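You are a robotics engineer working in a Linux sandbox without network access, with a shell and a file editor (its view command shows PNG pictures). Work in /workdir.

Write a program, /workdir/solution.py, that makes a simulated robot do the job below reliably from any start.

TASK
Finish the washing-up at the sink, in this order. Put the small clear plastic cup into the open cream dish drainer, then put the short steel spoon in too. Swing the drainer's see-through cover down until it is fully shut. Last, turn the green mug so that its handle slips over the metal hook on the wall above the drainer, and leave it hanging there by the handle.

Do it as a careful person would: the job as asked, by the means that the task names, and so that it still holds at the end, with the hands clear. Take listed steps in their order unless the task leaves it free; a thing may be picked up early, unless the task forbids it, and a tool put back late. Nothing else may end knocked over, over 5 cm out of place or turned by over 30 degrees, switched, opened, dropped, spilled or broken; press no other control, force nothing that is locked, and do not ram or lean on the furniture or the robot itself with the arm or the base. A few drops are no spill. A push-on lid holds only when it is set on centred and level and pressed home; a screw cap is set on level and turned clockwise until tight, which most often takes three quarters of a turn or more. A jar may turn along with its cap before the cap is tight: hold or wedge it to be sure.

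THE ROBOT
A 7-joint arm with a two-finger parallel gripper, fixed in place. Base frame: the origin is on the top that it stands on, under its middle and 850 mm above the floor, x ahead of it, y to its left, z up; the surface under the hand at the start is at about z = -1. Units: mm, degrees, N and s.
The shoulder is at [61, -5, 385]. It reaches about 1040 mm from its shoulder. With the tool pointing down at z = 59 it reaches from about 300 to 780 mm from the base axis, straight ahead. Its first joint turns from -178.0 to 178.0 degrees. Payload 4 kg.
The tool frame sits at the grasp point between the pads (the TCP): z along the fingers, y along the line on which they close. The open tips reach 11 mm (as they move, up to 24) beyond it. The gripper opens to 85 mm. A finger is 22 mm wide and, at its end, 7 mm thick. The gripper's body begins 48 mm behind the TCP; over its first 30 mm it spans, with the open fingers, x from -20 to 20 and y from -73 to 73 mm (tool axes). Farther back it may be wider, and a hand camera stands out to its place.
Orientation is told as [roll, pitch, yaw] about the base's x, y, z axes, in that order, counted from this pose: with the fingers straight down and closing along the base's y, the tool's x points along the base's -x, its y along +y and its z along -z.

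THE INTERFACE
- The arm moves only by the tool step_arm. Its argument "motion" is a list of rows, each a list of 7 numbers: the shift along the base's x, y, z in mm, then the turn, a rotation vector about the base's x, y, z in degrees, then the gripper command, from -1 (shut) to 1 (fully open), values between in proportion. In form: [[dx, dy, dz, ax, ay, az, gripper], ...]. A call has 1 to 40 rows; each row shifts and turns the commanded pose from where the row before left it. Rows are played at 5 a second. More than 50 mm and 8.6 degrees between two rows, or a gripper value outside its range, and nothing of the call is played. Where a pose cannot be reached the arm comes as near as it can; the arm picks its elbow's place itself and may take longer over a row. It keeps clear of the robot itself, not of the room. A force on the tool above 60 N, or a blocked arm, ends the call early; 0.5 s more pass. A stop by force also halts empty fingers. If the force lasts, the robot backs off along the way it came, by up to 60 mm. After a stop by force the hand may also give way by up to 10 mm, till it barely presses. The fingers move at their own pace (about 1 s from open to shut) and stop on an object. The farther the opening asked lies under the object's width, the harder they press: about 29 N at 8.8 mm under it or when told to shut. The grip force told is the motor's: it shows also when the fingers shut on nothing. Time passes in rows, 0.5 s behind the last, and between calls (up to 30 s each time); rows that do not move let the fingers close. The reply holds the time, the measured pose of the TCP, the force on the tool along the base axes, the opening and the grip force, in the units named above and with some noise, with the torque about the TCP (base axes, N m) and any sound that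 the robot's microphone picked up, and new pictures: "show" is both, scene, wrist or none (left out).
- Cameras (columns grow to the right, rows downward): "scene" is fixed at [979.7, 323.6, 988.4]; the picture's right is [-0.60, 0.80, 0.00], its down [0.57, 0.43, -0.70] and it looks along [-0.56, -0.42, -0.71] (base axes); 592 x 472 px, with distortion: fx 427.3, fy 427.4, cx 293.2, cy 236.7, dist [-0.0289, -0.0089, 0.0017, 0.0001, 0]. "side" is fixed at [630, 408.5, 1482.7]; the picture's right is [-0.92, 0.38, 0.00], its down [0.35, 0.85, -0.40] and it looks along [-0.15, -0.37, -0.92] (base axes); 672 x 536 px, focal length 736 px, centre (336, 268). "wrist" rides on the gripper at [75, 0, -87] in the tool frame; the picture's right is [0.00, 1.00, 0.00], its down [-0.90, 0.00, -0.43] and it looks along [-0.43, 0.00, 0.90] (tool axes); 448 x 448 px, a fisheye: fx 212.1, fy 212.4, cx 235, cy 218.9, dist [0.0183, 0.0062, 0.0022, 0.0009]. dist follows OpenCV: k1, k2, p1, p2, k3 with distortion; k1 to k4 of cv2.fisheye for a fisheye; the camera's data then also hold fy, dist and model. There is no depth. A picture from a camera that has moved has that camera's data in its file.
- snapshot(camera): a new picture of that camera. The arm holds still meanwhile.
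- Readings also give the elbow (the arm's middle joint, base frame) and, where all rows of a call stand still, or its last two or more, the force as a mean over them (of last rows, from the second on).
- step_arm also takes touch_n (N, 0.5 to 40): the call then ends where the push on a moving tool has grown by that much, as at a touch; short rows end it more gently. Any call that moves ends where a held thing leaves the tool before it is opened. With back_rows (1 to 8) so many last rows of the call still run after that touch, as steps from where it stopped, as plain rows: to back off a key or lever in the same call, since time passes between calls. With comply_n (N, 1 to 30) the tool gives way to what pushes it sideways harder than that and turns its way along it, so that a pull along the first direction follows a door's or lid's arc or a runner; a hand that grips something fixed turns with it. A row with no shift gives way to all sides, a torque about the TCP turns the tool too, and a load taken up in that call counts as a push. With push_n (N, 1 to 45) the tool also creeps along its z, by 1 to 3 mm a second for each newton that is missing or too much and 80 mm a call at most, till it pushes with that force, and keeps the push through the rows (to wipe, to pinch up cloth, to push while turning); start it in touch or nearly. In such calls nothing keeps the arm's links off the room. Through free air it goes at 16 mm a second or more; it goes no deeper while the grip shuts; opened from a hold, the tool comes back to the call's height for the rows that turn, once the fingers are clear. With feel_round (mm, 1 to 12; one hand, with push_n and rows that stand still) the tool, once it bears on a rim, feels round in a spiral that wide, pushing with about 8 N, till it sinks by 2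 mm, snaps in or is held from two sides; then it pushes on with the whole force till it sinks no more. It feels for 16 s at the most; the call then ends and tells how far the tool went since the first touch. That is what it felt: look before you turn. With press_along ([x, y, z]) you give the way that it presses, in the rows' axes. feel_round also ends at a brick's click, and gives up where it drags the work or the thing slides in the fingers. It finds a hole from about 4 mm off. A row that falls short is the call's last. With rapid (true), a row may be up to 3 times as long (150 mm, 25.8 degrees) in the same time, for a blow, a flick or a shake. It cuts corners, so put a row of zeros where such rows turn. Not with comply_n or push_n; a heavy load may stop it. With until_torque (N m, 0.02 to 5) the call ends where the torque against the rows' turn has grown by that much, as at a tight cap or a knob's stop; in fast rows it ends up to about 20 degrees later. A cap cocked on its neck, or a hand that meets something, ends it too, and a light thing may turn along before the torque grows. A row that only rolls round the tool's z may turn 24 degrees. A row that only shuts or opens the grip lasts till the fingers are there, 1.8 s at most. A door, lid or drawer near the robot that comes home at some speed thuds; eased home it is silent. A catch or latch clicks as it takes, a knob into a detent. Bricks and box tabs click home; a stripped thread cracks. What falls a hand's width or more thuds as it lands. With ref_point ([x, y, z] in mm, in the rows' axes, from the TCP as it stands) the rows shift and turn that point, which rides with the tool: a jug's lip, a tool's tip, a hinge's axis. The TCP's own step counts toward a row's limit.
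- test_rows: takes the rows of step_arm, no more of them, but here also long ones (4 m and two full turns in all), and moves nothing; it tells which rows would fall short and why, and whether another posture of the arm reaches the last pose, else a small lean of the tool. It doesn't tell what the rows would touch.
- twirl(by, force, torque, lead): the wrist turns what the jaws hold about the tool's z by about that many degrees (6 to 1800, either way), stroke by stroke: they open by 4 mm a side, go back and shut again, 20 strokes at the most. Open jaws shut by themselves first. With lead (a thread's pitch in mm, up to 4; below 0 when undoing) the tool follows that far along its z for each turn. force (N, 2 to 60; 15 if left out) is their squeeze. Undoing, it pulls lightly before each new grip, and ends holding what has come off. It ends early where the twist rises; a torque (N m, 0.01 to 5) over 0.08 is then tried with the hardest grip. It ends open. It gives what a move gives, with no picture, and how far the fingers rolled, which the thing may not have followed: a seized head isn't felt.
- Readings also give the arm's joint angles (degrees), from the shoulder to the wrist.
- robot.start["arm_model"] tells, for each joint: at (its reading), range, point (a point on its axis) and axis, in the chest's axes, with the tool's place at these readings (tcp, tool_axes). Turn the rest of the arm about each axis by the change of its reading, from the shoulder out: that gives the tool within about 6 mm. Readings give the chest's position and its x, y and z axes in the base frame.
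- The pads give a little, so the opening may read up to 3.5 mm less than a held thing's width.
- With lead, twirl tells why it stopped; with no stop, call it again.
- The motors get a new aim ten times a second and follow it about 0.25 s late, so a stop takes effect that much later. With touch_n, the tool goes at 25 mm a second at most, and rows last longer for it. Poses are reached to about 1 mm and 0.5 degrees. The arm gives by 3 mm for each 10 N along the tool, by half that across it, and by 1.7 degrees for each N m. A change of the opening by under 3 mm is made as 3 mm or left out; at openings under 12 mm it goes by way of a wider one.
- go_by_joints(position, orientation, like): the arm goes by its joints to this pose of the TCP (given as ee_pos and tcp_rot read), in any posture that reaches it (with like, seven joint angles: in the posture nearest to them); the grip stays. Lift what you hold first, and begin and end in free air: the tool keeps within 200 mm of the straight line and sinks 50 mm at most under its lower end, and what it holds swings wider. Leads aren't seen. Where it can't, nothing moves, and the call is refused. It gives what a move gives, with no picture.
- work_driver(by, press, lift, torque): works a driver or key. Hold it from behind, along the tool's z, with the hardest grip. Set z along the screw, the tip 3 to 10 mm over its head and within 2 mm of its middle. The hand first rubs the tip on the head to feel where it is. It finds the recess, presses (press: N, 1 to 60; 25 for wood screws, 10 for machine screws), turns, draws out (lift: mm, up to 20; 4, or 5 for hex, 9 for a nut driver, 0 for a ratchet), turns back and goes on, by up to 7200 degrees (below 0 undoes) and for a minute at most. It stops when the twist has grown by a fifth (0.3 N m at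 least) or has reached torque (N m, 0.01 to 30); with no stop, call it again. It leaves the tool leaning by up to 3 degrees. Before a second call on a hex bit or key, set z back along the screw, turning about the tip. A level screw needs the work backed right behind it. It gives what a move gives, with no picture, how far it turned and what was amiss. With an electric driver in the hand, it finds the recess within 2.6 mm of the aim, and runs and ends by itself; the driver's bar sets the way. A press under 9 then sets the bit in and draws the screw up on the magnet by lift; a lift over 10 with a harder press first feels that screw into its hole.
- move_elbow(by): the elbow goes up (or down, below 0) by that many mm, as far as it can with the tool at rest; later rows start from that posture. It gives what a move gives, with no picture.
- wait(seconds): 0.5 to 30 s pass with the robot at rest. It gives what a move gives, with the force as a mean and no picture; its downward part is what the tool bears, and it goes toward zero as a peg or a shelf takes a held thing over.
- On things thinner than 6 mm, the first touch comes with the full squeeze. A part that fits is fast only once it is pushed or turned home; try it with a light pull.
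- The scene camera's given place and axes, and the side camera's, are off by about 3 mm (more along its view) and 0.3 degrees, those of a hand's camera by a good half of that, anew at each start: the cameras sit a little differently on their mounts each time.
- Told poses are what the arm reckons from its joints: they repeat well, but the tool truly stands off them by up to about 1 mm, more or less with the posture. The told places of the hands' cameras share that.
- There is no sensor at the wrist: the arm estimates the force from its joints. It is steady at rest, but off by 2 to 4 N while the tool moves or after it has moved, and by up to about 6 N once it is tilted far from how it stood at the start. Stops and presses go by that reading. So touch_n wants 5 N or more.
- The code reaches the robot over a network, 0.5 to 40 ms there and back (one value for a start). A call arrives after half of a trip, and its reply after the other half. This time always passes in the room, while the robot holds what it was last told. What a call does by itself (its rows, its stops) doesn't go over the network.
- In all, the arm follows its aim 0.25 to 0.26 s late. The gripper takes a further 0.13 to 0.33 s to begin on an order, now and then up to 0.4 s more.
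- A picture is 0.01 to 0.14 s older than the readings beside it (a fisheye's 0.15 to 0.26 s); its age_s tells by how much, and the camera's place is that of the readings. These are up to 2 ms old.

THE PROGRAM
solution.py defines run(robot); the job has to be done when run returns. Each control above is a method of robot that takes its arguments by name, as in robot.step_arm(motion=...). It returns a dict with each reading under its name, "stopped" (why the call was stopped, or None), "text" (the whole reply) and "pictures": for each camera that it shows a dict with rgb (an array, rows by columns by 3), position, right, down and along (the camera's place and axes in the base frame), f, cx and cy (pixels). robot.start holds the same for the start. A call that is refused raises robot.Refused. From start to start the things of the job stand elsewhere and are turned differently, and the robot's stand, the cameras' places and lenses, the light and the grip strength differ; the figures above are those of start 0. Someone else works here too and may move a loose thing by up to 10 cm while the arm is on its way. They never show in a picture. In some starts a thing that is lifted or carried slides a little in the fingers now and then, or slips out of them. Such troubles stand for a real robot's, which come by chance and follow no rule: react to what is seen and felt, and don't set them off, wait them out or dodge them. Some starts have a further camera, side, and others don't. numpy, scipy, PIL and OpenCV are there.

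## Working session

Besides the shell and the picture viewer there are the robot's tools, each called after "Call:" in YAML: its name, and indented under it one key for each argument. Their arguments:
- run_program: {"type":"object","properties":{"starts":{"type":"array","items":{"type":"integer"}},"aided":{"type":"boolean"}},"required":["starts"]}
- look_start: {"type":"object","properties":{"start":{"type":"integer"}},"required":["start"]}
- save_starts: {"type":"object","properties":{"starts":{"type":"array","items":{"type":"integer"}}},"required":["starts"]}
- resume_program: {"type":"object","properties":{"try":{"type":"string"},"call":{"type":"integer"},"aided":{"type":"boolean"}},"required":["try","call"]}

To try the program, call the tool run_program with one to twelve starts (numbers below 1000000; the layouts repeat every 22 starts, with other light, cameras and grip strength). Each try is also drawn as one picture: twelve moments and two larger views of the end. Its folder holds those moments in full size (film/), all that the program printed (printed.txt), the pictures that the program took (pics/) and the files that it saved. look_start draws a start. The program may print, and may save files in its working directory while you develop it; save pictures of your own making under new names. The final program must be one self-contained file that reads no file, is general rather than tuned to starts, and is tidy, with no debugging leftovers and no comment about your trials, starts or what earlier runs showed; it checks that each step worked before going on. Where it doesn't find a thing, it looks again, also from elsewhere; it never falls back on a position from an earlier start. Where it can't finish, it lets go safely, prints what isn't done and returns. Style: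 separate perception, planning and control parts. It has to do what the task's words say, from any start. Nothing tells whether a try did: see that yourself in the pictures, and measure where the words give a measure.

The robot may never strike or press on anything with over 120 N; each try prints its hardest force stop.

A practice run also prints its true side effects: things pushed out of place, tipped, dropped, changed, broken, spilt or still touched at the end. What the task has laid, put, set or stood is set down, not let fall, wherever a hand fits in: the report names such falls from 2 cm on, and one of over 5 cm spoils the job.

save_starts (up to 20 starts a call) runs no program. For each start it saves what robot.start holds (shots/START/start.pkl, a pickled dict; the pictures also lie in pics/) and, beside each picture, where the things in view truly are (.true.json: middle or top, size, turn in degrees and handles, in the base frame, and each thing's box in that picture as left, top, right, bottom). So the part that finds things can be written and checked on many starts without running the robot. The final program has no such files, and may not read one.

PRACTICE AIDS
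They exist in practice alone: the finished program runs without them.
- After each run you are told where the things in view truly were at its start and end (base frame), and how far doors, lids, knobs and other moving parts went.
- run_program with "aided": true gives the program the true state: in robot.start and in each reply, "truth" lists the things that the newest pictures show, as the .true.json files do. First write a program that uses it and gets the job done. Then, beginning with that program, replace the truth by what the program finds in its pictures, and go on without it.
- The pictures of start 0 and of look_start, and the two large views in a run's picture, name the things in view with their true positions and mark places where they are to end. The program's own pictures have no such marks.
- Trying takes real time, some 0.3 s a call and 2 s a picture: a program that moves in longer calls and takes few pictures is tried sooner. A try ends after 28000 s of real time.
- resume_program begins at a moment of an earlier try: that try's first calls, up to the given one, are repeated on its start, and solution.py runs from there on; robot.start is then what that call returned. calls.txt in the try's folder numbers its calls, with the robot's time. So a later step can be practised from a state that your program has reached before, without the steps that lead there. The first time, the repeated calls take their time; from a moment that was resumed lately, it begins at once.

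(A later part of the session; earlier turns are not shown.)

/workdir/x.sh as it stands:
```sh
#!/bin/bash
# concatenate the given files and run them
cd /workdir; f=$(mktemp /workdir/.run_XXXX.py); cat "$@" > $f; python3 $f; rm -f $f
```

```bash
cd /workdir && cat src/5_task.py
```

```text
# ======================================================================================
# The job
# ======================================================================================

STOWED = ("cup", "spoon")
LOOKOUTS = [(130, 300), (260, 130), (-70, 60), (-80, 310), (-260, 120)]
HOOK_EYES = [(-130, 130, 560), (-10, 170, 540), (-100, 190, 610)]
THREADING_SHIFTS = [(0, 0, 0), (0, 0, -12), (0, -6, 0), (0, 6, -5), (0, 0, 12), (-9, 0, -5), (9, 0, -5), (0, -4, -22)]
EMPTY_GRIP = 1.2
SHUT_ANGLE = 1.3


@dataclass
class Load:
    """What the hand holds: the thing as it lay, the plan it was taken by, and the posture above its old place."""

    thing: Thing
    plan: Plan
    lifted: np.ndarray = None


class Job:
    """Does the steps with the arm, by what the cameras show of the room."""

    def __init__(self, robot):
        self.arm = Arm(robot)
        self.planner = Planner(self.arm.model)
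        self.room = Room()
        self.first_pictures = robot.start["pictures"]
        self.load = None
        self.troubles = []

    # ---- Moving ----------------------------------------------------------------------

    def hand(self):
        carried = carried_balls(self.load.plan.grip, BALLS[self.load.thing.name]) if self.load else ()
        return hand_balls(self.arm.opening, load=carried)

    def check(self, stop=None):
        """Raises if the hand has lost its load, or if a move that should have run freely was stopped."""
        if self.load and self.arm.opening < EMPTY_GRIP:
            thing, grip = self.load.thing, self.load.plan.grip
            below = shift(*(self.arm.pose @ invert(grip))[:2, 3], COUNTER_Z)
            self.room.things[thing.name], self.load = Thing(thing.name, "upright", below, 0.0), None
            raise Trouble(f"the {thing.name} slipped out of the fingers")
        if stop:
            raise Trouble("the arm " + stop.split(";")[0])

    def go(self, joints):
        if Planner.travel(joints, self.arm.joints) > 3:
            self.check(self.arm.follow(self.planner.route(self.arm.joints, joints, obstacles(self.room), self.hand())))

    def set_down(self, depth):
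        """Lowers the load till it is borne, by this depth at the most, and lets go of it."""
        self.arm.move([raised(self.arm.aim, -depth)], 15 if depth < 50 else 25, touch_n=5)
        self.check()
        thing, grip = self.load.thing, self.load.plan.grip
        self.arm.grip(HANDLING[thing.name, thing.rest].opening)
        self.room.things[thing.name] = replace(thing, place=self.arm.pose @ invert(thing.lie @ grip))
        self.load = None

    def free_hand(self):
        """Sets down whatever the hand holds, where it came from if possible, and draws back."""
        if self.load and self.load.lifted is not None:
            with contextlib.suppress(Trouble):
                self.go(self.load.lifted)
        if self.load:
            with contextlib.suppress(Trouble):
                self.set_down(self.arm.aim[2, 3])
        if self.arm.asked_opening == 0:
            self.arm.grip(20)
        if self.room.hook is not None:
            self.arm.move([self.planner.way_out(self.arm.joints, self.arm.aim, obstacles(self.room), self.hand())], 60)

    def persist(self, step):
        """Tries a step till it works, freeing the hand after each mishap."""
        self.troubles, self.room.doubts = [], []
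        while len(self.troubles) < 9 and sum(isinstance(trouble, Impasse) for trouble in self.troubles) < 2:
            try:
                return step()
            except Trouble as trouble:
                print("Mishap:", trouble)
                self.troubles.append(trouble)
                self.free_hand()
        raise self.troubles[-1]

    # ---- Looking ---------------------------------------------------------------------

    def look_from(self, plans):
        self.go(self.planner.choose(plans, self.arm.joints, obstacles(self.room), self.hand(), 5).joints)
        view, = self.arm.look()
        view.drainer = self.room.watch_drainer(view)
        return view

    def get_bearings(self):
        """Finds the drainer, its open cover and the hook; looks again with the hand elsewhere if one is missing."""
        room = self.room
        views = [View(picture, self.arm.balls) for picture in self.first_pictures.values()]
        for side in (1, -1, -1, 1):
            room.take_overview(views)
            if room.hook is not None and room.cover_angle is not None:
                return
            self.arm.move([turn(Z, 10 * side) @ raised(self.arm.aim, 30)], 60, 15)
            views = self.arm.look(self.first_pictures)
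        raise Impasse("the drainer with its open cover and the hook were not found")

    def look_round(self, name):
        """Looks for a thing where it was last known to be, then all round the drainer."""
        room, spots = self.room, LOOKOUTS
        if name in room.things:
            last = room.spot(room.things[name])[:2]
            spots = [last] + sorted(LOOKOUTS, key=lambda spot: np.linalg.norm(spot - last))
        for spot in spots:
            with contextlib.suppress(Impasse):
                views = [self.look_from(views_from_above(room.drainer, spot))]
                thing = room.find(views, name)
                if not thing:
                    views.append(self.look_from(views_from_above(room.drainer, spot, views[0].eye)))
                    thing = room.find(views, name, 0.8)
                if thing:
                    return thing
        return None

    def locate(self, name):
        """Finds a thing; a doubted find counts only if there is no other."""
        thing = self.look_round(name)
        if not thing and self.room.doubts:
            self.room.doubts.clear()
            thing = self.look_round(name)
        if not thing:
            raise Impasse(f"the {name} was not found")
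        self.room.things[name] = thing
        return thing

    # ---- Cup and spoon ---------------------------------------------------------------

    def take(self, name, sequels, effort):
        """Finds a thing and grips it in a way that also suits the best of the plans that follow."""
        arm, room = self.arm, self.room
        thing = self.locate(name)
        if thing.score < 1.3 * KINDS[name].sure:
            room.doubts.append(thing)
        handling = HANDLING[name, thing.rest]
        plan = self.planner.choose_with_sequel(handling.plans(room, thing), arm.joints, obstacles(room, [name]),
                                               hand_balls(handling.opening), lambda plan: sequels(thing, plan), effort)
        arm.grip(handling.opening)
        self.go(plan.joints)
        thing = track_thing(arm.look()[0], thing, 9)
        if not thing:
            raise Trouble(f"the {name} is no longer where it was seen")
        room.things[name] = thing
        pick = thing.pose @ plan.grip
        self.check(arm.move([backed(pick, 45)], 80))
        if name == "spoon":
            self.check(arm.move([raised(pick, 10)], 25, touch_n=6))
            arm.move([raised(pick, -8)], 15, touch_n=5)
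        else:
            self.check(arm.move([pick], 25, touch_n=6))
        arm.grip(0)
        if arm.opening < EMPTY_GRIP:
            raise Trouble(f"the fingers missed the {name}")
        room.doubts.clear()
        self.load = Load(room.things.pop(name), plan)

    def lift(self, poses):
        self.check(self.arm.move(poses, 100))
        self.load.lifted = self.arm.joints

    def review(self, names):
        """Sees where these things, which have been put into the drainer, are by now."""
        room = self.room
        view = self.look_from(views_from_above(room.drainer, (-80, 70)))
        for name in names:
            with contextlib.suppress(Impasse):
                room.things[name] = track_thing(view, room.things[name], 15) or self.locate(name)

    def in_place(self, name):
        return in_goal(self.room.spot(self.room.things[name]))

    def put_in(self, name):
        arm, room = self.arm, self.room
        if self.troubles and name == "spoon":
            self.review(["cup"])
        self.take(name, lambda thing, plan: lowering_plans(room.drainer, thing, plan), 0.6)
        thing, plan = self.load.thing, self.load.plan
        way = way_into_drainer(room.drainer, thing, plan.grip, plan.goal)
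        self.lift(way[:1])
        self.check(arm.move(way[1:len(plan.poses) - 2]))
        lowering = self.planner.choose(lowering_plans(room.drainer, thing, plan), arm.joints, obstacles(room),
                                       hand_balls(arm.opening), 1, 0.6)
        self.go(lowering.joints)
        self.check(arm.move(lowering.poses[:2], 25, touch_n=8))
        self.set_down(26)
        self.check(arm.move([backed(arm.aim, HOVER[name])], 100))
        placed = replace(thing, place=room.drainer @ plan.goal)
        room.things[name] = track_thing(arm.look()[0], placed, 21) or self.locate(name)
        if not self.in_place(name):
            raise Trouble(f"the {name} did not stay where it was put")

    def stow(self, name):
        """Puts a thing into the drainer; one that lies in there but cannot be taken again is left as it is."""
        try:
            self.persist(lambda: self.put_in(name))
        except Trouble as trouble:
            if name not in self.room.things or not in_tub(self.room.spot(self.room.things[name])):
                raise
            print(f"The {name} went into the drainer, but may not have been set down properly: {trouble}")

    def put_back(self):
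        """If the cup or the spoon has been moved since, puts them in again from that one on."""
        with contextlib.suppress(Trouble):
            self.persist(lambda: self.review(STOWED))
        for name in itertools.dropwhile(self.in_place, STOWED):
            self.stow(name)

    # ---- Cover -----------------------------------------------------------------------

    def swing_cover(self):
        """Leads the cover down by its tab, then lets the tab ride down between the loosened fingers."""
        arm, room = self.arm, self.room
        plan = self.planner.choose(cover_plans(room.drainer, room.cover_angle - 0.5), arm.joints,
                                   obstacles(room, ["cover"]), hand_balls(30, False), 10)
        self.go(plan.joints)
        view, = arm.look()
        angle, score = find_open_cover(view, room.watch_drainer(view))
        if score > 0.42 and abs(angle - room.cover_angle) > 5:
            room.cover_angle = angle
            raise Trouble("the cover is no longer where it was seen")
        arc = cover_arc(room.drainer, plan.grip, room.cover_angle - 0.5)
        room.cover_angle = None
        try:
            self.check(arm.move(arc[:1], 25, touch_n=6))
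            arm.grip(0)
            if arm.opening < EMPTY_GRIP:
                raise Trouble("the fingers missed the cover's tab")
            self.check(arm.move(arc[1:], 100, 25))
            arm.grip(16)
            seat = arm.aim[2, 3] - 21
            for _ in range(4):
                arm.move([raised(arm.aim, seat - arm.aim[2, 3])], 10, touch_n=5)
                if arm.pose[2, 3] < seat + 5:
                    break
                arm.move([raised(arm.pose, 2), shift(4 * room.drainer[:3, 1] + 2 * Z) @ arm.pose], 20)
            arm.move([raised(arm.pose, 2)], 20)
            room.cover_angle = 0.0
        finally:
            arm.grip(max(arm.asked_opening, 16))
            arm.move([backed(arm.aim, 60)], 60)

    def press_cover(self):
        arm, room = self.arm, self.room
        arm.grip(0)
        plan = self.planner.choose(pressing_plans(room.drainer, room.cover_angle), arm.joints,
                                   obstacles(room, ["cover"]), hand_balls(0, False))
        self.go(plan.joints)
        arm.move(plan.poses[1:], 15, touch_n=12)
        self.check(arm.move(plan.poses[:1], 60))

    def shut_cover(self):
        arm, room = self.arm, self.room
        arm.grip(35)
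        if room.cover_angle is None:
            room.take_overview(arm.look(self.first_pictures))
        if room.cover_angle is not None and room.cover_angle >= 20:
            self.look_from(views_from(room.drainer, (-30, 270, 420), (0, 40, 280)))
            self.swing_cover()
        elif room.cover_angle:
            self.press_cover()
        arm.grip(35)
        for eye in ((0, 240, 350), (-60, 270, 330)):
            view = self.look_from(views_from(room.drainer, eye, (0, 180, 130)))
            angle, score = find_low_cover(view, view.drainer)
            if score > 0.18 and angle <= SHUT_ANGLE:
                room.cover_angle = 0.0
                return
        room.cover_angle = angle if score > 0.18 else None
        raise Trouble("the cover is not seen to be shut")

    # ---- Mug -------------------------------------------------------------------------

    def look_at_hook(self, eye):
        return self.look_from(views_from(self.room.hook, eye, (0, 20, 520)))

    def measure_hook(self, first_view):
        views = [first_view]
        for eye in HOOK_EYES[1:]:
            views.append(self.look_at_hook(eye))
            rough, _ = best_fit([refine_hook(views[-1:], self.room.hook), find_hook(views[-1], self.room.drainer)])
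            hook, score = refine_hook(views, rough)
            if score > 0.33:
                self.room.hook = hook
                return
        raise Trouble("the hook is not seen from close by")

    def present_mug(self, hook, grip, effort):
        """Brings the mug, held at this grip, before the hook and gives the poses for hanging it."""
        plan = self.planner.choose(hanging_plans(hook, grip), self.arm.joints, obstacles(self.room), hand_balls(24), 3, effort)
        self.go(plan.joints)
        return plan.poses

    def thread(self, before, above, seated):
        """Lowers the handle over the hook's tip; tells whether a light pull finds it caught, else goes back."""
        arm = self.arm
        self.check(arm.move([before], 50))
        if not arm.move([above], 25, touch_n=6):
            arm.move([seated], 20, touch_n=6)
        self.check()
        if distance(arm.pose, seated)[0] < 10:
            seated = arm.aim
            caught = arm.move([shift(24 * self.room.hook[:3, 1]) @ seated], 12, touch_n=5)
            self.check()
            if caught:
                self.check(arm.move([seated], 25))
                return True
        arm.move([raised(arm.aim, above[2, 3] - arm.aim[2, 3])], 25, touch_n=10)
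        self.check(arm.move([before], 50))
        return False

    def hang_mug(self):
        arm, room = self.arm, self.room
        view = self.look_at_hook(HOOK_EYES[0])
        if mug_hangs(view, room.hook):
            return
        self.measure_hook(view)
        self.take("mug", lambda thing, plan: hanging_plans(room.hook, plan.grip), 0.2)
        moved = arm.aim @ invert(self.load.plan.poses[1])
        self.lift([moved @ pose for pose in self.load.plan.poses[2:]])
        self.present_mug(room.hook, self.load.plan.grip, 0.2)
        for offset in THREADING_SHIFTS:
            grip = find_mug_grip(arm.look()[0], arm.pose, self.load.plan.grip)
            poses = self.present_mug(room.hook @ shift(offset), grip, 1.0)
            if self.thread(*poses[:3]):
                break
        else:
            raise Trouble("the mug's handle did not catch on the hook")
        if not arm.move(poses[3:-1], 40, 15, touch_n=10):
            arm.move([raised(arm.aim, -12)], 12, touch_n=5)
        arm.grip(28)
        room.things["mug"], self.load = Thing("mug", "upright", room.hook @ shift(0, 45, 400), 0.0), None
        self.check(arm.move([backed(arm.aim, 70)], 40))
        if not any(mug_hangs(self.look_at_hook(eye), room.hook) for eye in ((-110, 220, 520), (-40, 260, 500))):
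            raise Trouble("the mug is not seen to hang on the hook")


def run(robot):
    job = Job(robot)
    steps = {"putting the cup into the drainer": lambda: job.stow("cup"),
             "putting the spoon into the drainer": lambda: job.stow("spoon"),
             "making sure that both are in": job.put_back,
             "shutting the cover": lambda: job.persist(job.shut_cover),
             "hanging up the mug": lambda: job.persist(job.hang_mug)}
    try:
        job.get_bearings()
        for name, step in list(steps.items()):
            step()
            del steps[name]
    except Trouble as trouble:
        print(f"Stopped, as {trouble}. Not done: {', '.join(steps)}.")
    else:
        print("Done: cup and spoon are in the drainer, its cover is shut and the mug hangs on the hook.")
```

```bash
cd /workdir && cat src/3b_plans.py
```

```text
HOVER = {"cup": 75.0, "spoon": 100.0, "mug": 75.0}
BALLS = {"cup": [(0, 0, 24, 30), (0, 0, 58, 40)],
         "spoon": [(-55, 0, 4, 10), (-30, 0, 6, 10), (-5, 0, 8, 10), (30, 0, 8, 19), (52, 0, 8, 19)],
         "mug": [(0, 0, 22, 45), (0, 0, 56, 45), (60, 0, 28, 15), (60, 0, 57, 15)]}
BOUNDS = {"cup": ((-35, -35, 0), (35, 35, 82)), "mug": ((-35, -35, 0), (70, 35, 82))}


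def obstacles(room, without=()):
    """The space that the room's things take up, but for the named ones."""
    boxes = drainer_boxes(room.drainer) + kitchen_boxes(room.hook) + stand_boxes()
    if "cover" not in without:
        for angle in (0, COVER_OPEN) if room.cover_angle is None else (room.cover_angle,):
            boxes += cover_boxes(room.drainer, angle)
    boxes += [box(thing.pose, *BOUNDS[name]) for name, thing in room.things.items() if name in BOUNDS and name not in without]
    return Space(boxes)


def in_goal(spot):
    """Whether a spot in the drainer's frame lies well on the flat part of its floor."""
    return -150 < spot[0] < -30 and -5 < spot[1] < 165


def carried_balls(grip, balls):
    """Balls of a held thing, from its own frame into the tool's."""
    balls = np.array(balls, float)
    balls[:, :3] = apply(invert(grip), balls[:, :3])
    return balls.tolist()


def rim_grip(radius, height, azimuth, side, lean=0.0, tilt=0.0):
    """The tool pose, in a vessel's frame, that pinches its wall with one finger inside."""
    spot = np.array([radius, 0.0, height])
    return turn(Z, azimuth) @ turn(X, tilt, spot - 8 * Z) @ turn(Y, lean, spot) @ frame(spot, -Z, side * Y)


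def view_pose(eye, target, up, pitch=20.0):
    """The tool pose that puts the camera at eye, with the target well above the fingers in its picture."""
    return frame(eye, np.subtract(target, eye), up) @ turn(Y, -pitch) @ invert(CAMERA_IN_TOOL)


def views_from_above(drainer, spot, unlike=None):
    """Plans for looking down on a spot in the drainer's frame, if need be from an eye well away from another."""
    plans = []
    for offset in itertools.product((0, -90, 90), (0, 80, 150), (0, 80)):
        target, eye = apply(drainer, [(*spot[:2], COUNTER_Z), np.add((*spot[:2], 278), offset)])
        penalty = 0.4 * np.linalg.norm(offset) + (0 if unlike is None else max(0, 80 - np.linalg.norm((eye - unlike)[:2])))
        plans += [Plan([view_pose(eye, target, heading(yaw))], penalty) for yaw in range(0, 360, 45)]
    return plans


def views_from(pose, eye, target):
    """Plans for looking at a target from an eye, both given in this frame, with the hand rolled any way."""
    eye, target = apply(pose, [eye, target])
    level = frame(eye, target - eye, pose[:3, 0])
    return [Plan([view_pose(eye, target, (level @ turn(Z, roll))[:3, 0])]) for roll in range(0, 360, 45)]


def way_into_drainer(drainer, thing, grip, spot):
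    """Poses of the tool that carry a thing from its place to above a spot in the drainer."""
    start = invert(drainer) @ thing.place
    inside = in_tub(start[:3, 3])
    low = inside and (thing.name == "cup" or distance(start, spot)[0] < 20)
    under_hood = start[1, 3] < 20
    height = start[2, 3] + (15 if under_hood else 55) if low else TUB_RIM_Z + 26
    yaws = bearing(start[:3, 0]) + np.array([0.1, 0.35, 0.6]) * wrap(bearing(spot[:3, 0]) - bearing(start[:3, 0]))
    x, y, crossing = start[0, 3], max(start[1, 3], 265), np.clip(start[0, 3], -110, 110)
    round_front = [standing(*stop, height, yaw) for *stop, yaw in zip((x, crossing, crossing / 2), (y, 265, 165), yaws)]
    stops = [raised(start, height - start[2, 3]), *([] if inside else round_front), raised(spot, height - spot[2, 3])]
    return [drainer @ stop @ thing.lie @ grip for stop in stops]


def stowing_plans(drainer, thing, grip, spot, penalty):
    """Going down on a thing and carrying it to above its spot; or only lifting it, to go on from there by the joints."""
    pick = thing.pose @ grip
    poses = [backed(pick, HOVER[thing.name]), raised(pick, 14 * (thing.name == "spoon"))]
    poses += way_into_drainer(drainer, thing, grip, spot)
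    return [Plan(poses, penalty, grip, spot), Plan(poses[:3], penalty + 90, grip, spot)]


def all_stowing_plans(drainer, thing, grips, spots):
    """Stowing plans for each grip with each spot; both come with their penalties."""
    return [plan for (grip, first), (spot, second) in itertools.product(grips, spots)
            for plan in stowing_plans(drainer, thing, grip, spot, first + second)]


def lowering_plans(drainer, thing, plan):
    """The way on from a stowing plan: down to just above the spot and back out."""
    low = drainer @ raised(plan.goal, 12) @ thing.lie @ plan.grip
    return [Plan([way_into_drainer(drainer, thing, plan.grip, plan.goal)[-1], low, backed(low, HOVER[thing.name])])]


def cup_plans(room, cup):
    """Plans for taking an upright cup by its wall and standing it at the back of the drainer, gripped from the front."""
    plans = []
    own_yaw = bearing((invert(room.drainer) @ cup.place)[:3, 0])
    endings = [(36, 120, 15, 0), (36, 30, -15, 10), (52, 90, 0, 30), (52, 120, 0, 30), (52, 60, -15, 40),
               (36, 120, 30, 110), (36, 0, -30, 110)]
    for yaw, side, (depth, final, tilt, penalty) in itertools.product(range(0, 360, 15), (1, -1), endings):
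        grip = rim_grip(CUP_TOP_R - 1, CUP_HEIGHT - 5, yaw - own_yaw, side, 8, tilt)
        spot = standing(-108, depth, TUB_FLOOR_Z, own_yaw + final - yaw)
        plans += stowing_plans(room.drainer, cup, grip, spot, penalty + 0.1 * abs(wrap(yaw - final)))
    return plans


def fallen_cup_plans(room, cup):
    """Plans for taking a cup that has fallen over round its girth, and laying it in the drainer as it lies."""
    if cup.rest == "lying":
        grips = [(turn(Z, lean) @ turn(Y, tilt, 30 * Z) @ frame((-abs(lean) / 4, 0, 30), X, side * Z), abs(lean) + abs(tilt - 9))
                 for lean, tilt, side in itertools.product((0, -15, 15, -30, 30), (9, -11, 29, -26, 44), (1, -1))]
    else:
        grips = [(turn(Z, yaw) @ turn(Y, tilt, 25 * Z) @ frame(25 * Z, Z, X), abs(tilt))
                 for yaw, tilt in itertools.product(range(0, 360, 30), (0, -20, 20))]
    own_yaw = bearing((invert(room.drainer) @ cup.place)[:3, 0])
    spots = [(standing(-88, 40, TUB_FLOOR_Z, own_yaw + spin), 0.2 * abs(spin)) for spin in range(-135, 181, 45)]
    return all_stowing_plans(room.drainer, cup, grips, spots)


def spoon_plans(room, spoon):
    """Plans for taking the spoon by its neck and laying it where the drainer's floor is free, best in front of the cup."""
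    places = [(x, y, yaw, 0.3 * np.hypot(x + 88, y - 122) + 0.15 * abs(yaw - 25))
              for x, y, yaw in itertools.product((-120, -88, -56), (38, 66, 94, 122, 140), range(-65, 91, 30))]
    spots = [(standing(x, y, TUB_FLOOR_Z, yaw + flip), penalty) for x, y, yaw, penalty in places for flip in (0, 180)]
    around = obstacles(room, ["spoon"])
    balls = np.array(BALLS["spoon"])
    spots = [(spot, penalty) for spot, penalty in spots
             if around.gaps(apply(room.drainer @ raised(spot, 20), balls[:, :3]), balls[:, 3]).min() > 0]
    if in_goal(room.spot(spoon)):
        spots.append((invert(room.drainer) @ spoon.place, -30))
    grips = [(turn(Y, tilt, (2, 0, 0)) @ frame((2, 0, FINGER_REACH), -Z, side * X), 2 * abs(tilt))
             for side in (1, -1) for tilt in (0, -15, 15, -25, 25, -35, 35)]
    return all_stowing_plans(room.drainer, spoon, grips, spots)


def cover_arc(drainer, grip, angle):
    """Poses of the tool that lead the tab from this angle to just above its seat."""
    return [drainer @ cover_pose(a) @ grip for a in np.linspace(angle, 4, int(angle / 6) + 2)]


def cover_plans(drainer, angle):
    plans = []
    for skew, side in itertools.product((0, 15, 30, 45, -15), (1, -1)):
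        grip = turn(Z, skew, TAB) @ frame(TAB + 21 * Y, -Y, side * X)
        arc = cover_arc(drainer, grip, angle)
        plans.append(Plan([backed(arc[0], 60)] + arc + [backed(arc[-1], 60)], abs(skew) * 0.3, grip))
    return plans


def pressing_plans(drainer, angle):
    """Plans for pressing the tab of a cover that stands ajar down with the shut fingers' tips."""
    tools = [turn(X, -tilt, TAB) @ frame(TAB + (FINGER_REACH + 2.5) * Z, -Z, side * X) for tilt in (20, 35) for side in (1, -1)]
    return [Plan([raised(drainer @ cover_pose(angle) @ tool, 25), raised(drainer @ tool, -3)]) for tool in tools]


def off_the_sink(room, mug):
    """The shift that takes the mug from the sink's edge as near to the drainer's side as there is room for it."""
    space, balls = obstacles(room, ["mug"]), np.array(BALLS["mug"])
    shifts = [shift(-length * room.drainer[:3, 0]) for length in np.arange(0, max(room.spot(mug)[0] - 235, 1), 4)]
    clear = [aside for aside in shifts
             if min(space.gaps(apply(aside @ raised(mug.pose, z), balls[:, :3]), balls[:, 3]).min() for z in (50, 80)) > 4]
    return clear[-1] if clear else np.eye(4)


def mug_plans(room, mug):
    """Plans for pinching the mug's rim, best with the handle in the camera's sight, and lifting it away from the sink."""
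    plans, aside = [], off_the_sink(room, mug)
    for azimuth, side, tilt in itertools.product(range(60, 301, 15), (1, -1), (0, -10, 10, -20, 20, -30, 30)):
        grip = rim_grip(MUG_R - 2, MUG_HEIGHT - 6, azimuth, side, 0, tilt)
        penalty = 0.6 * abs(tilt) + 0.2 * max(azimuth - 195, 75 - azimuth, 0) + 90 * hidden_handle(grip)
        pick = mug.pose @ grip
        lifts = [(0, [raised(pick, 12), aside @ raised(pick, 25), aside @ raised(pick, 170)]), (70, [raised(pick, 60)])]
        plans += [Plan([backed(pick, HOVER["mug"]), pick] + lift, penalty + extra, grip) for extra, lift in lifts]
    return plans


def mug_on_hook(hook, out, height, along, swing, skew, pitch):
    """The mug lying mouth towards the robot, with a point of its handle's outer bar at (out, height).

    At swing 0 the handle points at the wall, at swing 90 it points up.
    """
    attitude = turn(Z, -skew) @ turn(Y, pitch) @ turn(X, -swing) @ frame((0, 0, 0), -X, -Y)
    return hook @ shift(0, out, height) @ attitude @ shift(-67, 0, -along)


def hanging_plans(hook, grip):
    """Plans that bring the handle before the hook, over it and down on it, turn the mug down and draw back."""
    stages = [(85, 545, 45, 0), (27, 535, 45, 0), (27, 497, 45, 0)]
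    stages += [(25, 495, 45 + swing / 10, swing) for swing in (15, 30, 45, 60)]
    plans = []
    for skew, pitch, penalty in ((20, 28, 0), (22, 35, 5), (25, 42, 12)):
        poses = [mug_on_hook(hook, *stage, skew, pitch) @ grip for stage in stages]
        plans.append(Plan(poses + [backed(poses[-1], 70)], penalty, grip, (skew, pitch)))
    return plans


@dataclass
class Handling:
    """How a thing in a certain rest is taken: its plans, and the fingers' opening on the way to it."""

    plans: object
    opening: float


HANDLING = {("cup", "upright"): Handling(cup_plans, 36), ("cup", "lying"): Handling(fallen_cup_plans, 76),
            ("cup", "inverted"): Handling(fallen_cup_plans, 80), ("spoon", "upright"): Handling(spoon_plans, 27),
            **{("mug", rest): Handling(mug_plans, 34) for rest in KINDS["mug"].rests}}
```

```bash
cd /workdir && cat src/3_planning.py src/4_control.py
```

```text
# ======================================================================================
# Planning
# ======================================================================================

class ArmModel:
    """Kinematics of the arm for whole batches of joint angles, and its outline as balls."""

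    # (from joint, to joint, part of the way, radius) and (joint, offset along its axis, radius)
    LINK_BALLS = [(1, 3, .2, 58), (1, 3, .35, 50), (1, 3, .5, 48), (1, 3, .65, 50), (1, 3, .82, 58),
                  (3, 5, .2, 56), (3, 5, .35, 46), (3, 5, .5, 41), (3, 5, .65, 40), (3, 5, .82, 48),
                  (5, 6, .3, 48), (5, 6, .55, 40), (5, 6, .8, 40)]
    JOINT_BALLS = [(3, -28, 54), (3, 28, 54), (5, -22, 44), (5, 22, 44)]
    SHOULDER_R = 85.0
    BACKWARD_LEAN = 22.0                        # the upper arm stays out of the room behind the shoulder

    def __init__(self, start):
        model = start["arm_model"]
        chest = shift(start["chest position"])
        chest[:3, :3] = np.transpose(start["chest axes"])
        self.at = np.array(model["at"])
        self.low, self.high = np.transpose(model["range"]).astype(float)
        self.low[1] = -self.BACKWARD_LEAN
        self.points = apply(chest, model["point"])
        self.axes = unit(np.array(model["axis"]) @ chest[:3, :3].T)
        x, _, z = np.array(model["tool_axes"])
        self.home = chest @ frame(model["tcp"], z, x)

    def forward(self, joints):
        """Tool poses, joint points and joint axes for joints of shape (n, 7)."""
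        count = len(joints)
        spins = np.radians(joints - self.at)[..., None] * self.axes
        turns = Rotation.from_rotvec(spins.reshape(-1, 3)).as_matrix().reshape(count, 7, 3, 3)
        motion = np.tile(np.eye(4), (count, 1, 1))
        points, axes = np.empty((2, count, 7, 3))
        for i in range(7):
            points[:, i] = motion[:, :3, :3] @ self.points[i] + motion[:, :3, 3]
            axes[:, i] = motion[:, :3, :3] @ self.axes[i]
            motion[:, :3, :3] = motion[:, :3, :3] @ turns[:, i]
            motion[:, :3, 3] = points[:, i] - motion[:, :3, :3] @ self.points[i]
        return motion @ self.home, points, axes

    def solve(self, joints, goal, rounds):
        """Least-motion steps towards the goal, as the robot takes them; gives joints and misses."""
        for done in range(rounds + 1):
            tools, points, axes = self.forward(joints)
            spin = Rotation.from_matrix(goal[:3, :3] @ tools[:, :3, :3].transpose(0, 2, 1)).as_rotvec()
            error = np.hstack([(goal[:3, 3] - tools[:, :3, 3]) / 1000, 0.3 * spin])
            miss = 1000 * np.abs(error).max(1)
            if done == rounds or miss.max() < 0.2:
                return joints, miss
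            effect = np.concatenate([np.cross(axes, tools[:, None, :3, 3] - points) / 1000, 0.3 * axes], 2)
            damped = effect.transpose(0, 2, 1) @ effect + 1e-4 * np.eye(6)
            step = (effect @ np.linalg.solve(damped, error[..., None]))[..., 0]
            step *= np.minimum(1, 0.5 / (np.abs(step).max(1, keepdims=True) + 1e-9))
            joints = np.clip(joints + np.degrees(step), self.low, self.high)

    def track(self, joints, poses):
        """Joint paths (n, poses, 7) that follow the poses from these joints, and their worst misses."""
        path, worst = [], np.zeros(len(joints))
        for pose in poses:
            joints, miss = self.solve(joints, pose, 3)
            path.append(joints)
            worst = np.maximum(worst, miss)
        return np.stack(path, 1), worst

    def slack(self, joints):
        """Degrees left to the nearest joint limit; a stretched elbow counts as one."""
        low = self.low + 10 * (np.arange(7) == 3)
        return np.minimum(joints - low, self.high - joints).min(-1)

    def balls(self, joints, hand):
        """Centres (n, balls, 3) and radii of the arm's balls, followed by those of the hand."""
        tools, points, axes = self.forward(joints)
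        centres = [points[:, a] + part * (points[:, b] - points[:, a]) for a, b, part, _ in self.LINK_BALLS]
        centres += [points[:, joint] + offset * axes[:, joint] for joint, offset, _ in self.JOINT_BALLS]
        carried = hand[:, :3] @ tools[:, :3, :3].transpose(0, 2, 1) + tools[:, None, :3, 3]
        radii = [ball[-1] for ball in self.LINK_BALLS + self.JOINT_BALLS]
        return np.concatenate([np.stack(centres, 1), carried], 1), np.r_[radii, hand[:, 3]]


def hand_balls(opening, fingers=True, load=()):
    """The hand as balls (x, y, z, radius) in the tool frame, with those of what it carries."""
    balls = [(0, 0, -135, 40), (0, 0, -105, 40), (-40, 0, -100, 25), (82, 0, -98, 21), (55, 0, -115, 14),
             (58, 0, -155, 22), (0, 0, -66, 22)]
    for side in (-1, 1):
        balls += [(58, 30 * side, -155, 22), (0, (42 + opening / 9) * side, -70, 22),
                  (0, (opening / 2 + 13) * side, -34 - (FULL_OPENING - opening) / 12, 20)]
        if fingers:
            tip = FINGER_REACH - 13 * (opening / FULL_OPENING) ** 2
            balls += [(0, (opening / 2 + 3) * side, tip - depth, 11) for depth in (8, 28)]
    return np.array(balls + list(load), float)


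def box(pose, low, high):
    """A box as (pose of its middle, half sizes)."""
    low, high = np.array(low, float), np.array(high, float)
    return pose @ shift((low + high) / 2), (high - low) / 2


def panels(pose, profile, half_width):
    """Thin boxes along a (y, z) profile that is drawn out along x."""
    boxes = []
    for a, b in zip(profile, profile[1:]):
        run = np.array([0.0, b[0] - a[0], b[1] - a[1]])
        boxes.append(box(pose @ frame((0, *a), run, X), (-half_width, -3, 0), (half_width, 3, np.linalg.norm(run))))
    return boxes


def drainer_boxes(drainer):
    """The tub with its ribs and fixed hood."""
    half, back, front, _ = TUB_RIM
    boxes = [box(drainer, (-half + 20, back + 20, 0), (half - 20, front - 20, TUB_FLOOR_Z)),
             box(drainer, (-5, -100, 0), (140, 155, 55))]
    boxes += panels(drainer, [(front - 35, 0), (front - 20, TUB_RIM_Z)], half - 25)
    boxes += [box(drainer, (-half + 15, front - 18, TUB_RIM_Z - 14), (half - 15, front + 2, TUB_RIM_Z + 2)),
              box(drainer, (-half, back, 0), (half, back + 35, 210))]
    boxes += panels(drainer, [(back + 10, 200), (-100, 270), (0, 279)], 190)
    for side in (np.eye(4), np.diag([-1.0, 1, 1, 1])):
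        boxes += [box(drainer @ side, (half - 32, back, 0), (half - 16, front - 25, TUB_RIM_Z)),
                  box(drainer @ side, (half - 18, back, TUB_RIM_Z - 14), (half + 2, front - 15, TUB_RIM_Z + 2)),
                  box(drainer @ side, (182, back + 10, TUB_RIM_Z), (191, 3, 275))]
    return boxes


def cover_boxes(drainer, angle):
    cover = drainer @ cover_pose(angle)
    boxes = panels(cover, COVER_PROFILE, 192) + [box(cover, TAB - np.divide(TAB_SIZE, 2), TAB + np.divide(TAB_SIZE, 2))]
    for x in (-192, 182):
        boxes += [box(cover, (x, 0, 128), (x + 10, 150, 270)), box(cover, (x, 150, 128), (x + 10, 210, 215))]
    return boxes


def kitchen_boxes(wall):
    """Counter, wall, hook and tap around a frame that lies on the counter under the hook's foot."""
    return [box(np.eye(4), (-2000, -2000, -100), (2000, 2000, COUNTER_Z)),
            box(wall, (-2000, -200, 0), (2000, 0, 2000)),
            box(wall, (-4, 0, 482), (4, 46, 520)),
            box(wall, (285, 12, 0), (345, 102, 262)),
            box(wall, (305, 72, 200), (365, 224, 268))]


def stand_boxes():
    """The robot's own plate, first link and camera mast."""
    base = np.eye(4)
    return [box(base, (-95, -132, 0), (122, 215, 102)), box(base, (15, -45, 0), (105, 45, 300)),
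            box(base, (-80, 145, 0), (-30, 195, 1000))]


class Space:
    """Boxes that the robot has to keep clear of."""

    def __init__(self, boxes):
        self.inverse = np.array([invert(pose) for pose, _ in boxes], np.float32)
        self.half = np.array([half for _, half in boxes], np.float32)

    def gaps(self, centres, radii):
        """Distance from each ball to the nearest box."""
        flat = np.ascontiguousarray(centres.reshape(-1, 3).T, np.float32)
        nearest = np.full(flat.shape[1], np.inf, np.float32)
        for inverse, half in zip(self.inverse, self.half):
            outside = np.abs(inverse[:3, :3] @ flat + inverse[:3, 3:]) - half[:, None]
            np.maximum(outside, 0, out=outside)
            np.minimum(nearest, np.einsum("ij,ij->j", outside, outside), out=nearest)
        return np.sqrt(nearest).reshape(centres.shape[:-1]) - radii


@dataclass
class Plan:
    """A stretch of tool poses, with the grip (the tool in the thing's frame) and the thing's goal."""

    poses: list
    penalty: float = 0.0
    grip: np.ndarray = None
    goal: object = None
    score: float = 0.0
    joints: np.ndarray = None
    end: np.ndarray = None


class Planner:
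    """Picks postures for stretches of tool motion, and finds joint paths between postures."""

    TRAVEL_WEIGHTS = np.array([1.0, 1.0, 0.7, 0.7, 0.45, 0.45, 0.25])
    TRAVEL_GAP = 35.0

    def __init__(self, model):
        self.model = model
        self.random = np.random.default_rng(0)

    def gaps(self, joints, space, hand):
        """Clearance of the arm, and of the hand also from the shoulder, for joints of any leading shape."""
        centres, radii = self.model.balls(joints.reshape(-1, 7), hand)
        gaps = space.gaps(centres, radii)
        off_shoulder = np.linalg.norm(centres - self.model.points[1], axis=-1) - radii - self.model.SHOULDER_R
        parts = gaps[:, :-len(hand)], np.minimum(gaps, off_shoulder)[:, -len(hand):]
        return [part.min(1).reshape(joints.shape[:-1]) for part in parts]

    @classmethod
    def travel(cls, a, b):
        return np.linalg.norm((a - b) * cls.TRAVEL_WEIGHTS, axis=-1)

    def postures(self, pose, joints, count=80):
        """A spread of joint angles that put the tool at this pose."""
        seeds = self.random.uniform(self.model.low, self.model.high, (count, 7)) * [.6, .6, .7, .8, .9, .8, .9]
        seeds[:count // 4] = joints + self.random.normal(0, 25, (count // 4, 7))
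        seeds[0] = joints
        found, miss = self.model.solve(np.clip(seeds, self.model.low, self.model.high), pose, 30)
        return found[miss < 0.5]

    def rate(self, starts, poses, space, hand):
        """How well the tool can follow the poses from each posture (below 0 it cannot), and the last postures."""
        paths, miss = self.model.track(starts, subdivide(poses[:1] + poses, 25, 6))
        arm_gap, hand_gap = (gap.min(1) for gap in self.gaps(paths, space, hand))
        slack = self.model.slack(paths).min(1)
        wrist_bend = np.abs(paths[..., 5]).min(1)
        jump = np.abs(np.diff(paths, axis=1, prepend=paths[:, :1])).max((1, 2))
        score = (100 + np.minimum(arm_gap, 30) + np.minimum(arm_gap, 60) + 2 * np.minimum(hand_gap, 20)
                 + 2 * np.minimum(slack, 15) + 1.5 * np.minimum(wrist_bend, 30) - np.maximum(jump - 12, 0))
        fault = np.minimum.reduce([arm_gap - 15, hand_gap, slack - 2, wrist_bend - 10, 1.5 - miss, 30 - jump])
        return np.where(fault < 0, fault, score), paths[:, -1]

    def hopeful(self, plans, space, hand):
        """The plans that keep the hand clear, the most promising first."""
        hopes = []
        for plan in plans:
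            poses = np.array(plan.poses)
            poses = np.concatenate([poses, (poses[1:] + poses[:-1]) / 2])
            centres = hand[:, :3] @ poses[:, :3, :3].transpose(0, 2, 1) + poses[:, None, :3, 3]
            gap = space.gaps(centres, hand[:, 3]).min()
            if gap > 0:
                hopes.append((2 * min(gap, 20) - plan.penalty + self.random.uniform(0, 1), plan))
        return [plan for _, plan in sorted(hopes, key=lambda hope: -hope[0])]

    def feasible(self, plans, joints, space, hand, effort):
        """Yields the plans that the arm can follow, each with its score and its best first and last postures."""
        for plan in plans:
            starts = self.postures(plan.poses[0], joints)
            if len(starts):
                rating, ends = self.rate(starts, plan.poses, space, hand)
                score = np.where(rating > 0, rating - plan.penalty - effort * self.travel(starts, joints), -np.inf)
                if rating.max() > 0:
                    yield replace(plan, score=score.max(), joints=starts[score.argmax()], end=ends[score.argmax()])

    @staticmethod
    def best(plans, among):
        plans = list(itertools.islice(plans, among))
        if not plans:
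            raise Impasse("no clear way for the arm was found")
        return max(plans, key=lambda plan: plan.score)

    def choose(self, plans, joints, space, hand, among=8, effort=0.15):
        """The best among so many of the most promising plans that the arm can follow."""
        return self.best(self.feasible(self.hopeful(plans, space, hand), joints, space, hand, effort), among)

    def choose_with_sequel(self, plans, joints, space, hand, sequels, effort):
        """The plan that scores best together with the best of the plans that can follow it."""
        def scored_with_sequel(plans):
            for plan in plans:
                with contextlib.suppress(Impasse):
                    yield replace(plan, score=plan.score + self.choose(sequels(plan), plan.end, space, hand, 2, effort).score)

        plans = (plan for plan in self.hopeful(plans, space, hand) if self.hopeful(sequels(plan), space, hand))
        return self.best(scored_with_sequel(self.feasible(plans, joints, space, hand, 0.15)), 10)

    def way_out(self, joints, pose, space, hand):
        """The pose, straight back along the tool, from which the arm can travel."""
        poses = [backed(pose, length) for length in range(0, 101, 20)]
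        path = self.model.track(joints[None], poses)[0][0]
        return poses[np.minimum(np.minimum(*self.gaps(path, space, hand)), self.TRAVEL_GAP).argmax()]

    def route(self, start, goal, space, hand):
        """Joint waypoints from start to goal that keep clear (two trees grown until they meet)."""
        ends = np.array([start, goal])
        end_gaps = np.minimum(*self.gaps(ends, space, hand))

        def free_part(a, b):
            """How much of each straight piece from a to b is clear."""
            count = int(np.clip(self.travel(a, b).max() / 1.5, 4, 90))
            parts = np.arange(1, count + 1) / count
            joints = a[:, None] + parts[:, None] * (b - a)[:, None]
            near_ends = end_gaps - 2 + 0.8 * self.travel(joints[..., None, :], ends)
            clear = np.minimum(*self.gaps(joints, space, hand)) >= np.minimum(self.TRAVEL_GAP, near_ends.min(-1))
            return np.cumprod(clear, 1).sum(1) / count

        if free_part(ends[:1], ends[1:])[0] == 1:
            return [start, goal]
        return self.shorten(self.connect(ends, free_part), free_part)

    def connect(self, ends, free_part):
        trees = [[[end]] for end in ends]
        for _ in range(60):
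            for tree, end in zip(trees, ends):
                tips = np.array([branch[-1] for branch in tree])
                spread = self.random.uniform(3, 35, (40, 1)) / self.TRAVEL_WEIGHTS ** 0.5
                aims = tips[self.random.integers(len(tips), size=40)] + spread * self.random.normal(size=(40, 7))
                aims = np.clip(aims, self.model.low + 4, self.model.high - 4)
                nearest = self.travel(aims[:, None], tips).argmin(1)
                for index, aim, part in zip(nearest, aims, free_part(tips[nearest], aims)):
                    if part > 0.3:
                        tree.append(tree[index] + [tips[index] + part * (aim - tips[index])])
            first, second = (self.random.integers(len(tree), size=40) for tree in trees)
            second[:15] = 0
            a, b = (np.array([tree[i][-1] for i in picks]) for tree, picks in zip(trees, (first, second)))
            joined = [trees[0][i] + trees[1][k][::-1] for i, k, part in zip(first, second, free_part(a, b)) if part == 1]
            if joined:
                return min(joined, key=self.length)
        raise Impasse("no clear path for the arm was found")

    def length(self, path):
        return self.travel(np.array(path[1:]), np.array(path[:-1])).sum() + 8 * len(path)

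    def shorten(self, path, free_part):
        """Drops waypoints and draws the others in, as long as the path stays clear."""
        for _ in range(4):
            index = 1
            while index < len(path) - 1:
                before, here, after = path[index - 1:index + 2]
                if free_part(before[None], after[None])[0] == 1:
                    del path[index]
                    continue
                line = before + self.random.uniform(0, 1, (16, 1)) * (after - before)
                tries = here + self.random.uniform(0, 1, (16, 7)) * self.random.uniform(0.2, 1, (16, 1)) * (line - here)
                befores, afters = np.tile(before, (16, 1)), np.tile(after, (16, 1))
                clear = np.minimum(free_part(befores, tries), free_part(tries, afters)) == 1
                path[index] = min([here, *tries[clear]], key=lambda via: self.length([before, via, after]))
                index += 1
        return path


# ======================================================================================
# Control
# ======================================================================================

TOOL_DOWN = np.diag([-1.0, 1.0, -1.0])
REFUSED = "refused a move"


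class Arm:
    """Turns poses and joint paths into calls of the robot, and keeps its latest readings."""

    def __init__(self, robot):
        self.robot = robot
        self.model = ArmModel(robot.start)
        self.reply = robot.start
        self.aim = self.pose
        self.asked_opening = FULL_OPENING

    @property
    def pose(self):
        pose = shift(self.reply["ee_pos"])
        pose[:3, :3] = Rotation.from_euler("xyz", self.reply["tcp_rot"], degrees=True).as_matrix() @ TOOL_DOWN
        return pose

    @property
    def joints(self):
        return np.array(self.reply["joint angles"], float)

    @property
    def opening(self):
        return self.reply["gripper_width"]

    @property
    def balls(self):
        """The arm and the hand as rows of centres and radii."""
        hand = hand_balls(self.opening)
        balls = np.column_stack([part.squeeze() for part in self.model.balls(self.joints[None], hand)])
        balls[-len(hand):, :3] = apply(self.pose, hand[:, :3])
        return balls

    def drive(self, control, goal, **arguments):
        """Calls one of the robot's controls that should take the tool to goal; gives the reason if it did not."""
        try:
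            self.reply = control(**arguments)
        except self.robot.Refused:
            return REFUSED
        self.aim = self.pose if self.reply["stopped"] else goal
        return self.reply["stopped"]

    def play(self, poses, **options):
        """One row for each pose; gives the reason if the robot stopped early."""
        grip = 2 * self.asked_opening / FULL_OPENING - 1
        for first in range(0, len(poses), 40):
            batch = poses[first:first + 40]
            rows = [[*map(float, np.hstack(difference(a, b))), grip] for a, b in zip([self.aim] + batch, batch)]
            stop = self.drive(self.robot.step_arm, batch[-1], motion=rows, **options)
            if stop:
                return stop
        return None

    def move(self, poses, speed=150, turn_speed=35, **options):
        """Goes straight from pose to pose, setting off and arriving gently."""
        rows = subdivide([self.aim] + list(poses), speed / 5, turn_speed / 5)
        if len(rows) > 2 and "touch_n" not in options:
            halves = [subdivide([a, b], *(np.array(distance(a, b)) / 1.9 + 1e-6))
                      for a, b in ((self.aim, rows[0]), (rows[-2], rows[-1]))]
            rows = halves[0] + rows[1:-1] + halves[1]
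        return self.play(rows, **options)

    def grip(self, opening):
        self.asked_opening = opening
        return self.play([self.aim])

    def hop(self, joints):
        """Goes by the joints to this posture, or to one a little short of it if the robot refuses."""
        for nearby in joints + np.outer([0, 0.04, 0.08, 0.15], self.joints - joints):
            pose = self.model.forward(nearby[None])[0][0]
            angles = Rotation.from_matrix(pose[:3, :3] @ TOOL_DOWN).as_euler("xyz", degrees=True)
            stop = self.drive(self.robot.go_by_joints, pose, position=pose[:3, 3].tolist(),
                              orientation=angles.tolist(), like=nearby.tolist())
            if stop != REFUSED:
                return stop or ("took another posture" if Planner.travel(nearby, self.joints) > 25 else None)
        return REFUSED

    def follow(self, route):
        """Goes along straight pieces between the joint waypoints."""
        for a, b in zip(route, route[1:]):
            for joints in np.linspace(a, b, int(np.ceil(Planner.travel(a, b) / 45)) + 1)[1:]:
                stop = self.hop(joints)
                if stop == REFUSED:
                    stop = self.hop((self.joints + joints) / 2) or self.hop(joints)
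                if stop:
                    return stop
        return None

    def look(self, cameras=("wrist",)):
        """A view from each of these cameras, once the arm has been at rest for longer than their pictures lag."""
        self.reply = self.robot.wait(seconds=0.5)
        return [View(self.robot.snapshot(camera=camera)["pictures"][camera], self.balls) for camera in cameras]
```

```bash
cd /workdir && cat dev/debug.py dev/inject2.py build.sh P.sh; ls runs | tail -40; sed -n 1,200p runs/024_start8/calls.txt | cut -c1-220 | sed -n 36,52p
```

```text
import pickle, sys, time, traceback
np.set_printoptions(precision=1,suppress=True,linewidth=220)
class Spy:
    def __init__(s,robot):
        s._r=robot; s.start=robot.start; s.Refused=robot.Refused; s.log=[]; s.n=0; s.last=robot.start; s.calls=[]
    def where(s):
        f=sys._getframe(2); out=[]
        while f:
            if isinstance(f.f_locals.get('self'),Job) and f.f_code.co_name not in ('persist','<lambda>','go','check','stow','<genexpr>','wrapped'):
                out.append(f.f_code.co_name+(':'+f.f_locals['name'] if f.f_code.co_name=='put_in' else ''))
            f=f.f_back
        return '.'.join(out[::-1])
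    def __getattr__(s,name):
        f=getattr(s._r,name)
        def g(**kw):
            s.n+=1; tag=s.where()
            try: r=f(**kw)
            except s.Refused as e:
                print('#',s.n,name,'REFUSED',str(e)[:40],s.last['joint angles'],s.last['ee_pos'],np.round(kw.get('like',0)),np.round(kw.get('position',0))); raise
            if name=='snapshot':
                s.log.append(dict(n=s.n,tag=tag,cam=kw['camera'],pic=r['pictures'][kw['camera']],ee=s.last['ee_pos'],rot=s.last['tcp_rot'],q=s.last['joint angles'],w=s.last['gripper_width'],truth=r.get('truth'),drainer=JOB.room.drainer,hook=JOB.room.hook))
                print(f"# {s.n} t{s.last['time_s']:.0f} pic {len(s.log)-1} {tag} w{s.last['gripper_width']}")
            elif 'ee_pos' in r:
                s.last=r; s.calls.append((s.n,name,tag,kw,{k:v for k,v in r.items() if k not in ('pictures','truth')}))
                known=('time_s','ee_pos','tcp_rot','wrist_f','wrist_t','gripper_w','grasp_f','joint','elbow','chest','stops so','hardest press','mean force')
                extra=[l for l in r['text'].split('\n') if not l.startswith(known) and 'as much as was asked' not in l]
                if extra or 'touch_n' in kw:
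                    D=JOB.room.drainer
                    print(f"# {s.n} t{r['time_s']:.0f} {name[:4]} {tag} D",apply(invert(D),r['ee_pos']) if D is not None else '','F',r['wrist_force'],'w',r['gripper_width'],[e[:80] for e in extra] if extra else ('touched' if r['stopped'] else 'free'))
            return r
        return g
def show(v):
    D=JOB.room.drainer
    if isinstance(v,Thing): return f'{v.rest} {v.score:.2f} {apply(invert(D),v.place[:3,3])} yaw {bearing((invert(D)@v.place)[:3,0]):.0f}'
    if isinstance(v,Plan): return f'n{len(v.poses)} score {v.score:.0f} pen {v.penalty:.0f} q {v.joints.round().astype(int)}'+(f' grip {v.grip[:3,3]} {v.grip[:3,2]}' if v.grip is not None else '')+(f' goal {v.goal[:2,3]} {bearing(v.goal[:3,0]):.0f}' if isinstance(v.goal,np.ndarray) else f' {v.goal or ""}')
    if isinstance(v,tuple): return ' '.join(map(show,v))
    if isinstance(v,np.ndarray) and v.shape==(4,4): return f'{v[:3,3]} {bearing(v[:3,0]):.1f}'
    if isinstance(v,(float,np.floating)): return f'{v:.2f}'
    return str(v)
def traced(f,quiet=lambda *a:False):
    def wrapped(*a,**k):
        t=time.process_time(); v=f(*a,**k)
        if JOB.room.drainer is not None and not quiet(*a) and 'scored_with_sequel' not in [x.name for x in traceback.extract_stack()]: print('    ',f.__name__,*[x for x in a if isinstance(x,str)],show(v),'(%.1fs)'%(time.process_time()-t))
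        return v
    return wrapped
for _n in ('find_thing','track_thing','find_mug_grip','mug_hangs','find_open_cover','find_low_cover','refine_hook','find_hook'): globals()[_n]=traced(globals()[_n])
Planner.choose=traced(Planner.choose,lambda s,plans,*a:len(plans[0].poses)==1); Planner.choose_with_sequel=traced(Planner.choose_with_sequel)
_init=Job.__init__
def _keep(self,robot):
    global JOB; JOB=self; _init(self,robot)
Job.__init__=_keep
_watch=Room.watch_drainer
def _w(self,view):
    before=self.drainer; ok=_watch(self,view)
    if ok is not before: print('     drainer',show(self.drainer),'moved',show(invert(before)@self.drainer))
    return ok
Room.watch_drainer=_w
_run=run
WRAP=lambda robot:robot
def run(robot):
    spy=Spy(WRAP(robot))
    try:
        with open('debug.txt','w',buffering=1) as f, contextlib.redirect_stdout(f):
            try: _run(spy)
            except Exception: traceback.print_exc(file=f)
            print('end t',spy.last['time_s'],'drainer',show(JOB.room.drainer))
    finally:
        for l in open('debug.txt'):
            if not l.startswith(('#','   ')): print(l.rstrip()[:110])
        pickle.dump(spy.log,open('log.pkl','wb')); pickle.dump(spy.calls,open('calls.pkl','wb'))
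class Inject:
    """skips cup and spoon; lets the mug fall once, tilted, during its lift"""
    def __init__(s,robot):
        s._r=robot; s.start=robot.start; s.Refused=robot.Refused; s.done=False
        s.rng=np.random.default_rng(int(robot.start['pictures']['scene']['rgb'].sum()))
    def __getattr__(s,n): return getattr(s._r,n)
    def step_arm(s,motion,**k):
        L=JOB.load
        if L and L.lifted is None and not s.done and len(motion)>4:
            s.done=True; h=s.rng.uniform(60,105); n=int(np.searchsorted(np.cumsum([m[2] for m in motion]),h))+1
            r=s._r.step_arm(motion=motion[:n])
            if r['stopped']: return r
            t=heading(s.rng.uniform(0,360))*s.rng.uniform(2,6)
            r=s._r.step_arm(motion=[[0,0,0,*map(float,t),-1]]*4)
            print('INJECT at',apply(invert(JOB.room.drainer),r['ee_pos']),'tilt %.0f'%(4*np.linalg.norm(t)))
            s._r.step_arm(motion=[[0]*6+[-0.5]]); s._r.wait(seconds=0.5); s._r.step_arm(motion=[[0,0,15,0,0,0,-0.5]]*2); r=dict(s._r.step_arm(motion=[[0]*6+[-1]])); r['stopped']='stopped: injected'
            return r
        return s._r.step_arm(motion=motion,**k)
WRAP=Inject
Job.stow=lambda s,n:None
Job.put_back=lambda s:None
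#!/bin/bash
# build.sh [extra files]: join the parts into solution.py
cd /workdir; python3 - "$@" <<'P'
import sys,glob
parts=[open(f).read().strip('\n') for f in sorted(glob.glob('src/*.py'))+sys.argv[1:]]
open('solution.py','w').write('\n\n\n'.join(parts)+'\n')
P
python3 -c "import solution"; wc -l solution.py
#!/bin/bash
cd /workdir; ./x.sh src/0_common.py src/1_shapes.py src/2*.py src/3_planning.py src/3b_plans.py dev/data.py "$@"
018_start37
019_start40
019_start41
019_start42
019_start43
019_start44
019_start45
019_start46
019_start47
019_start48
019_start49
019_start50
019_start51
020_start43
020_start47
020_start51
021_start51
022_start47
023_start52
023_start53
023_start54
023_start55
023_start56
023_start57
023_start58
023_start59
023_start60
023_start61
023_start62
023_start63
024_start0
024_start1
024_start11
024_start15
024_start16
024_start21
024_start3
024_start4
024_start7
024_start8
36 83.6 s wait
37 83.6 s snapshot
38 90.6 s step_arm
39 92.5 s go_by_joints
40 94.6 s go_by_joints
41 95.6 s wait
42 95.6 s snapshot
43 96.7 s step_arm
44 99.0 s step_arm
45 100.5 s step_arm
46 102.3 s step_arm
47 103.4 s step_arm
48 106.1 s step_arm
49 109.4 s go_by_joints
50 112.4 s go_by_joints
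51 115.4 s go_by_joints
52 116.4 s wait
```

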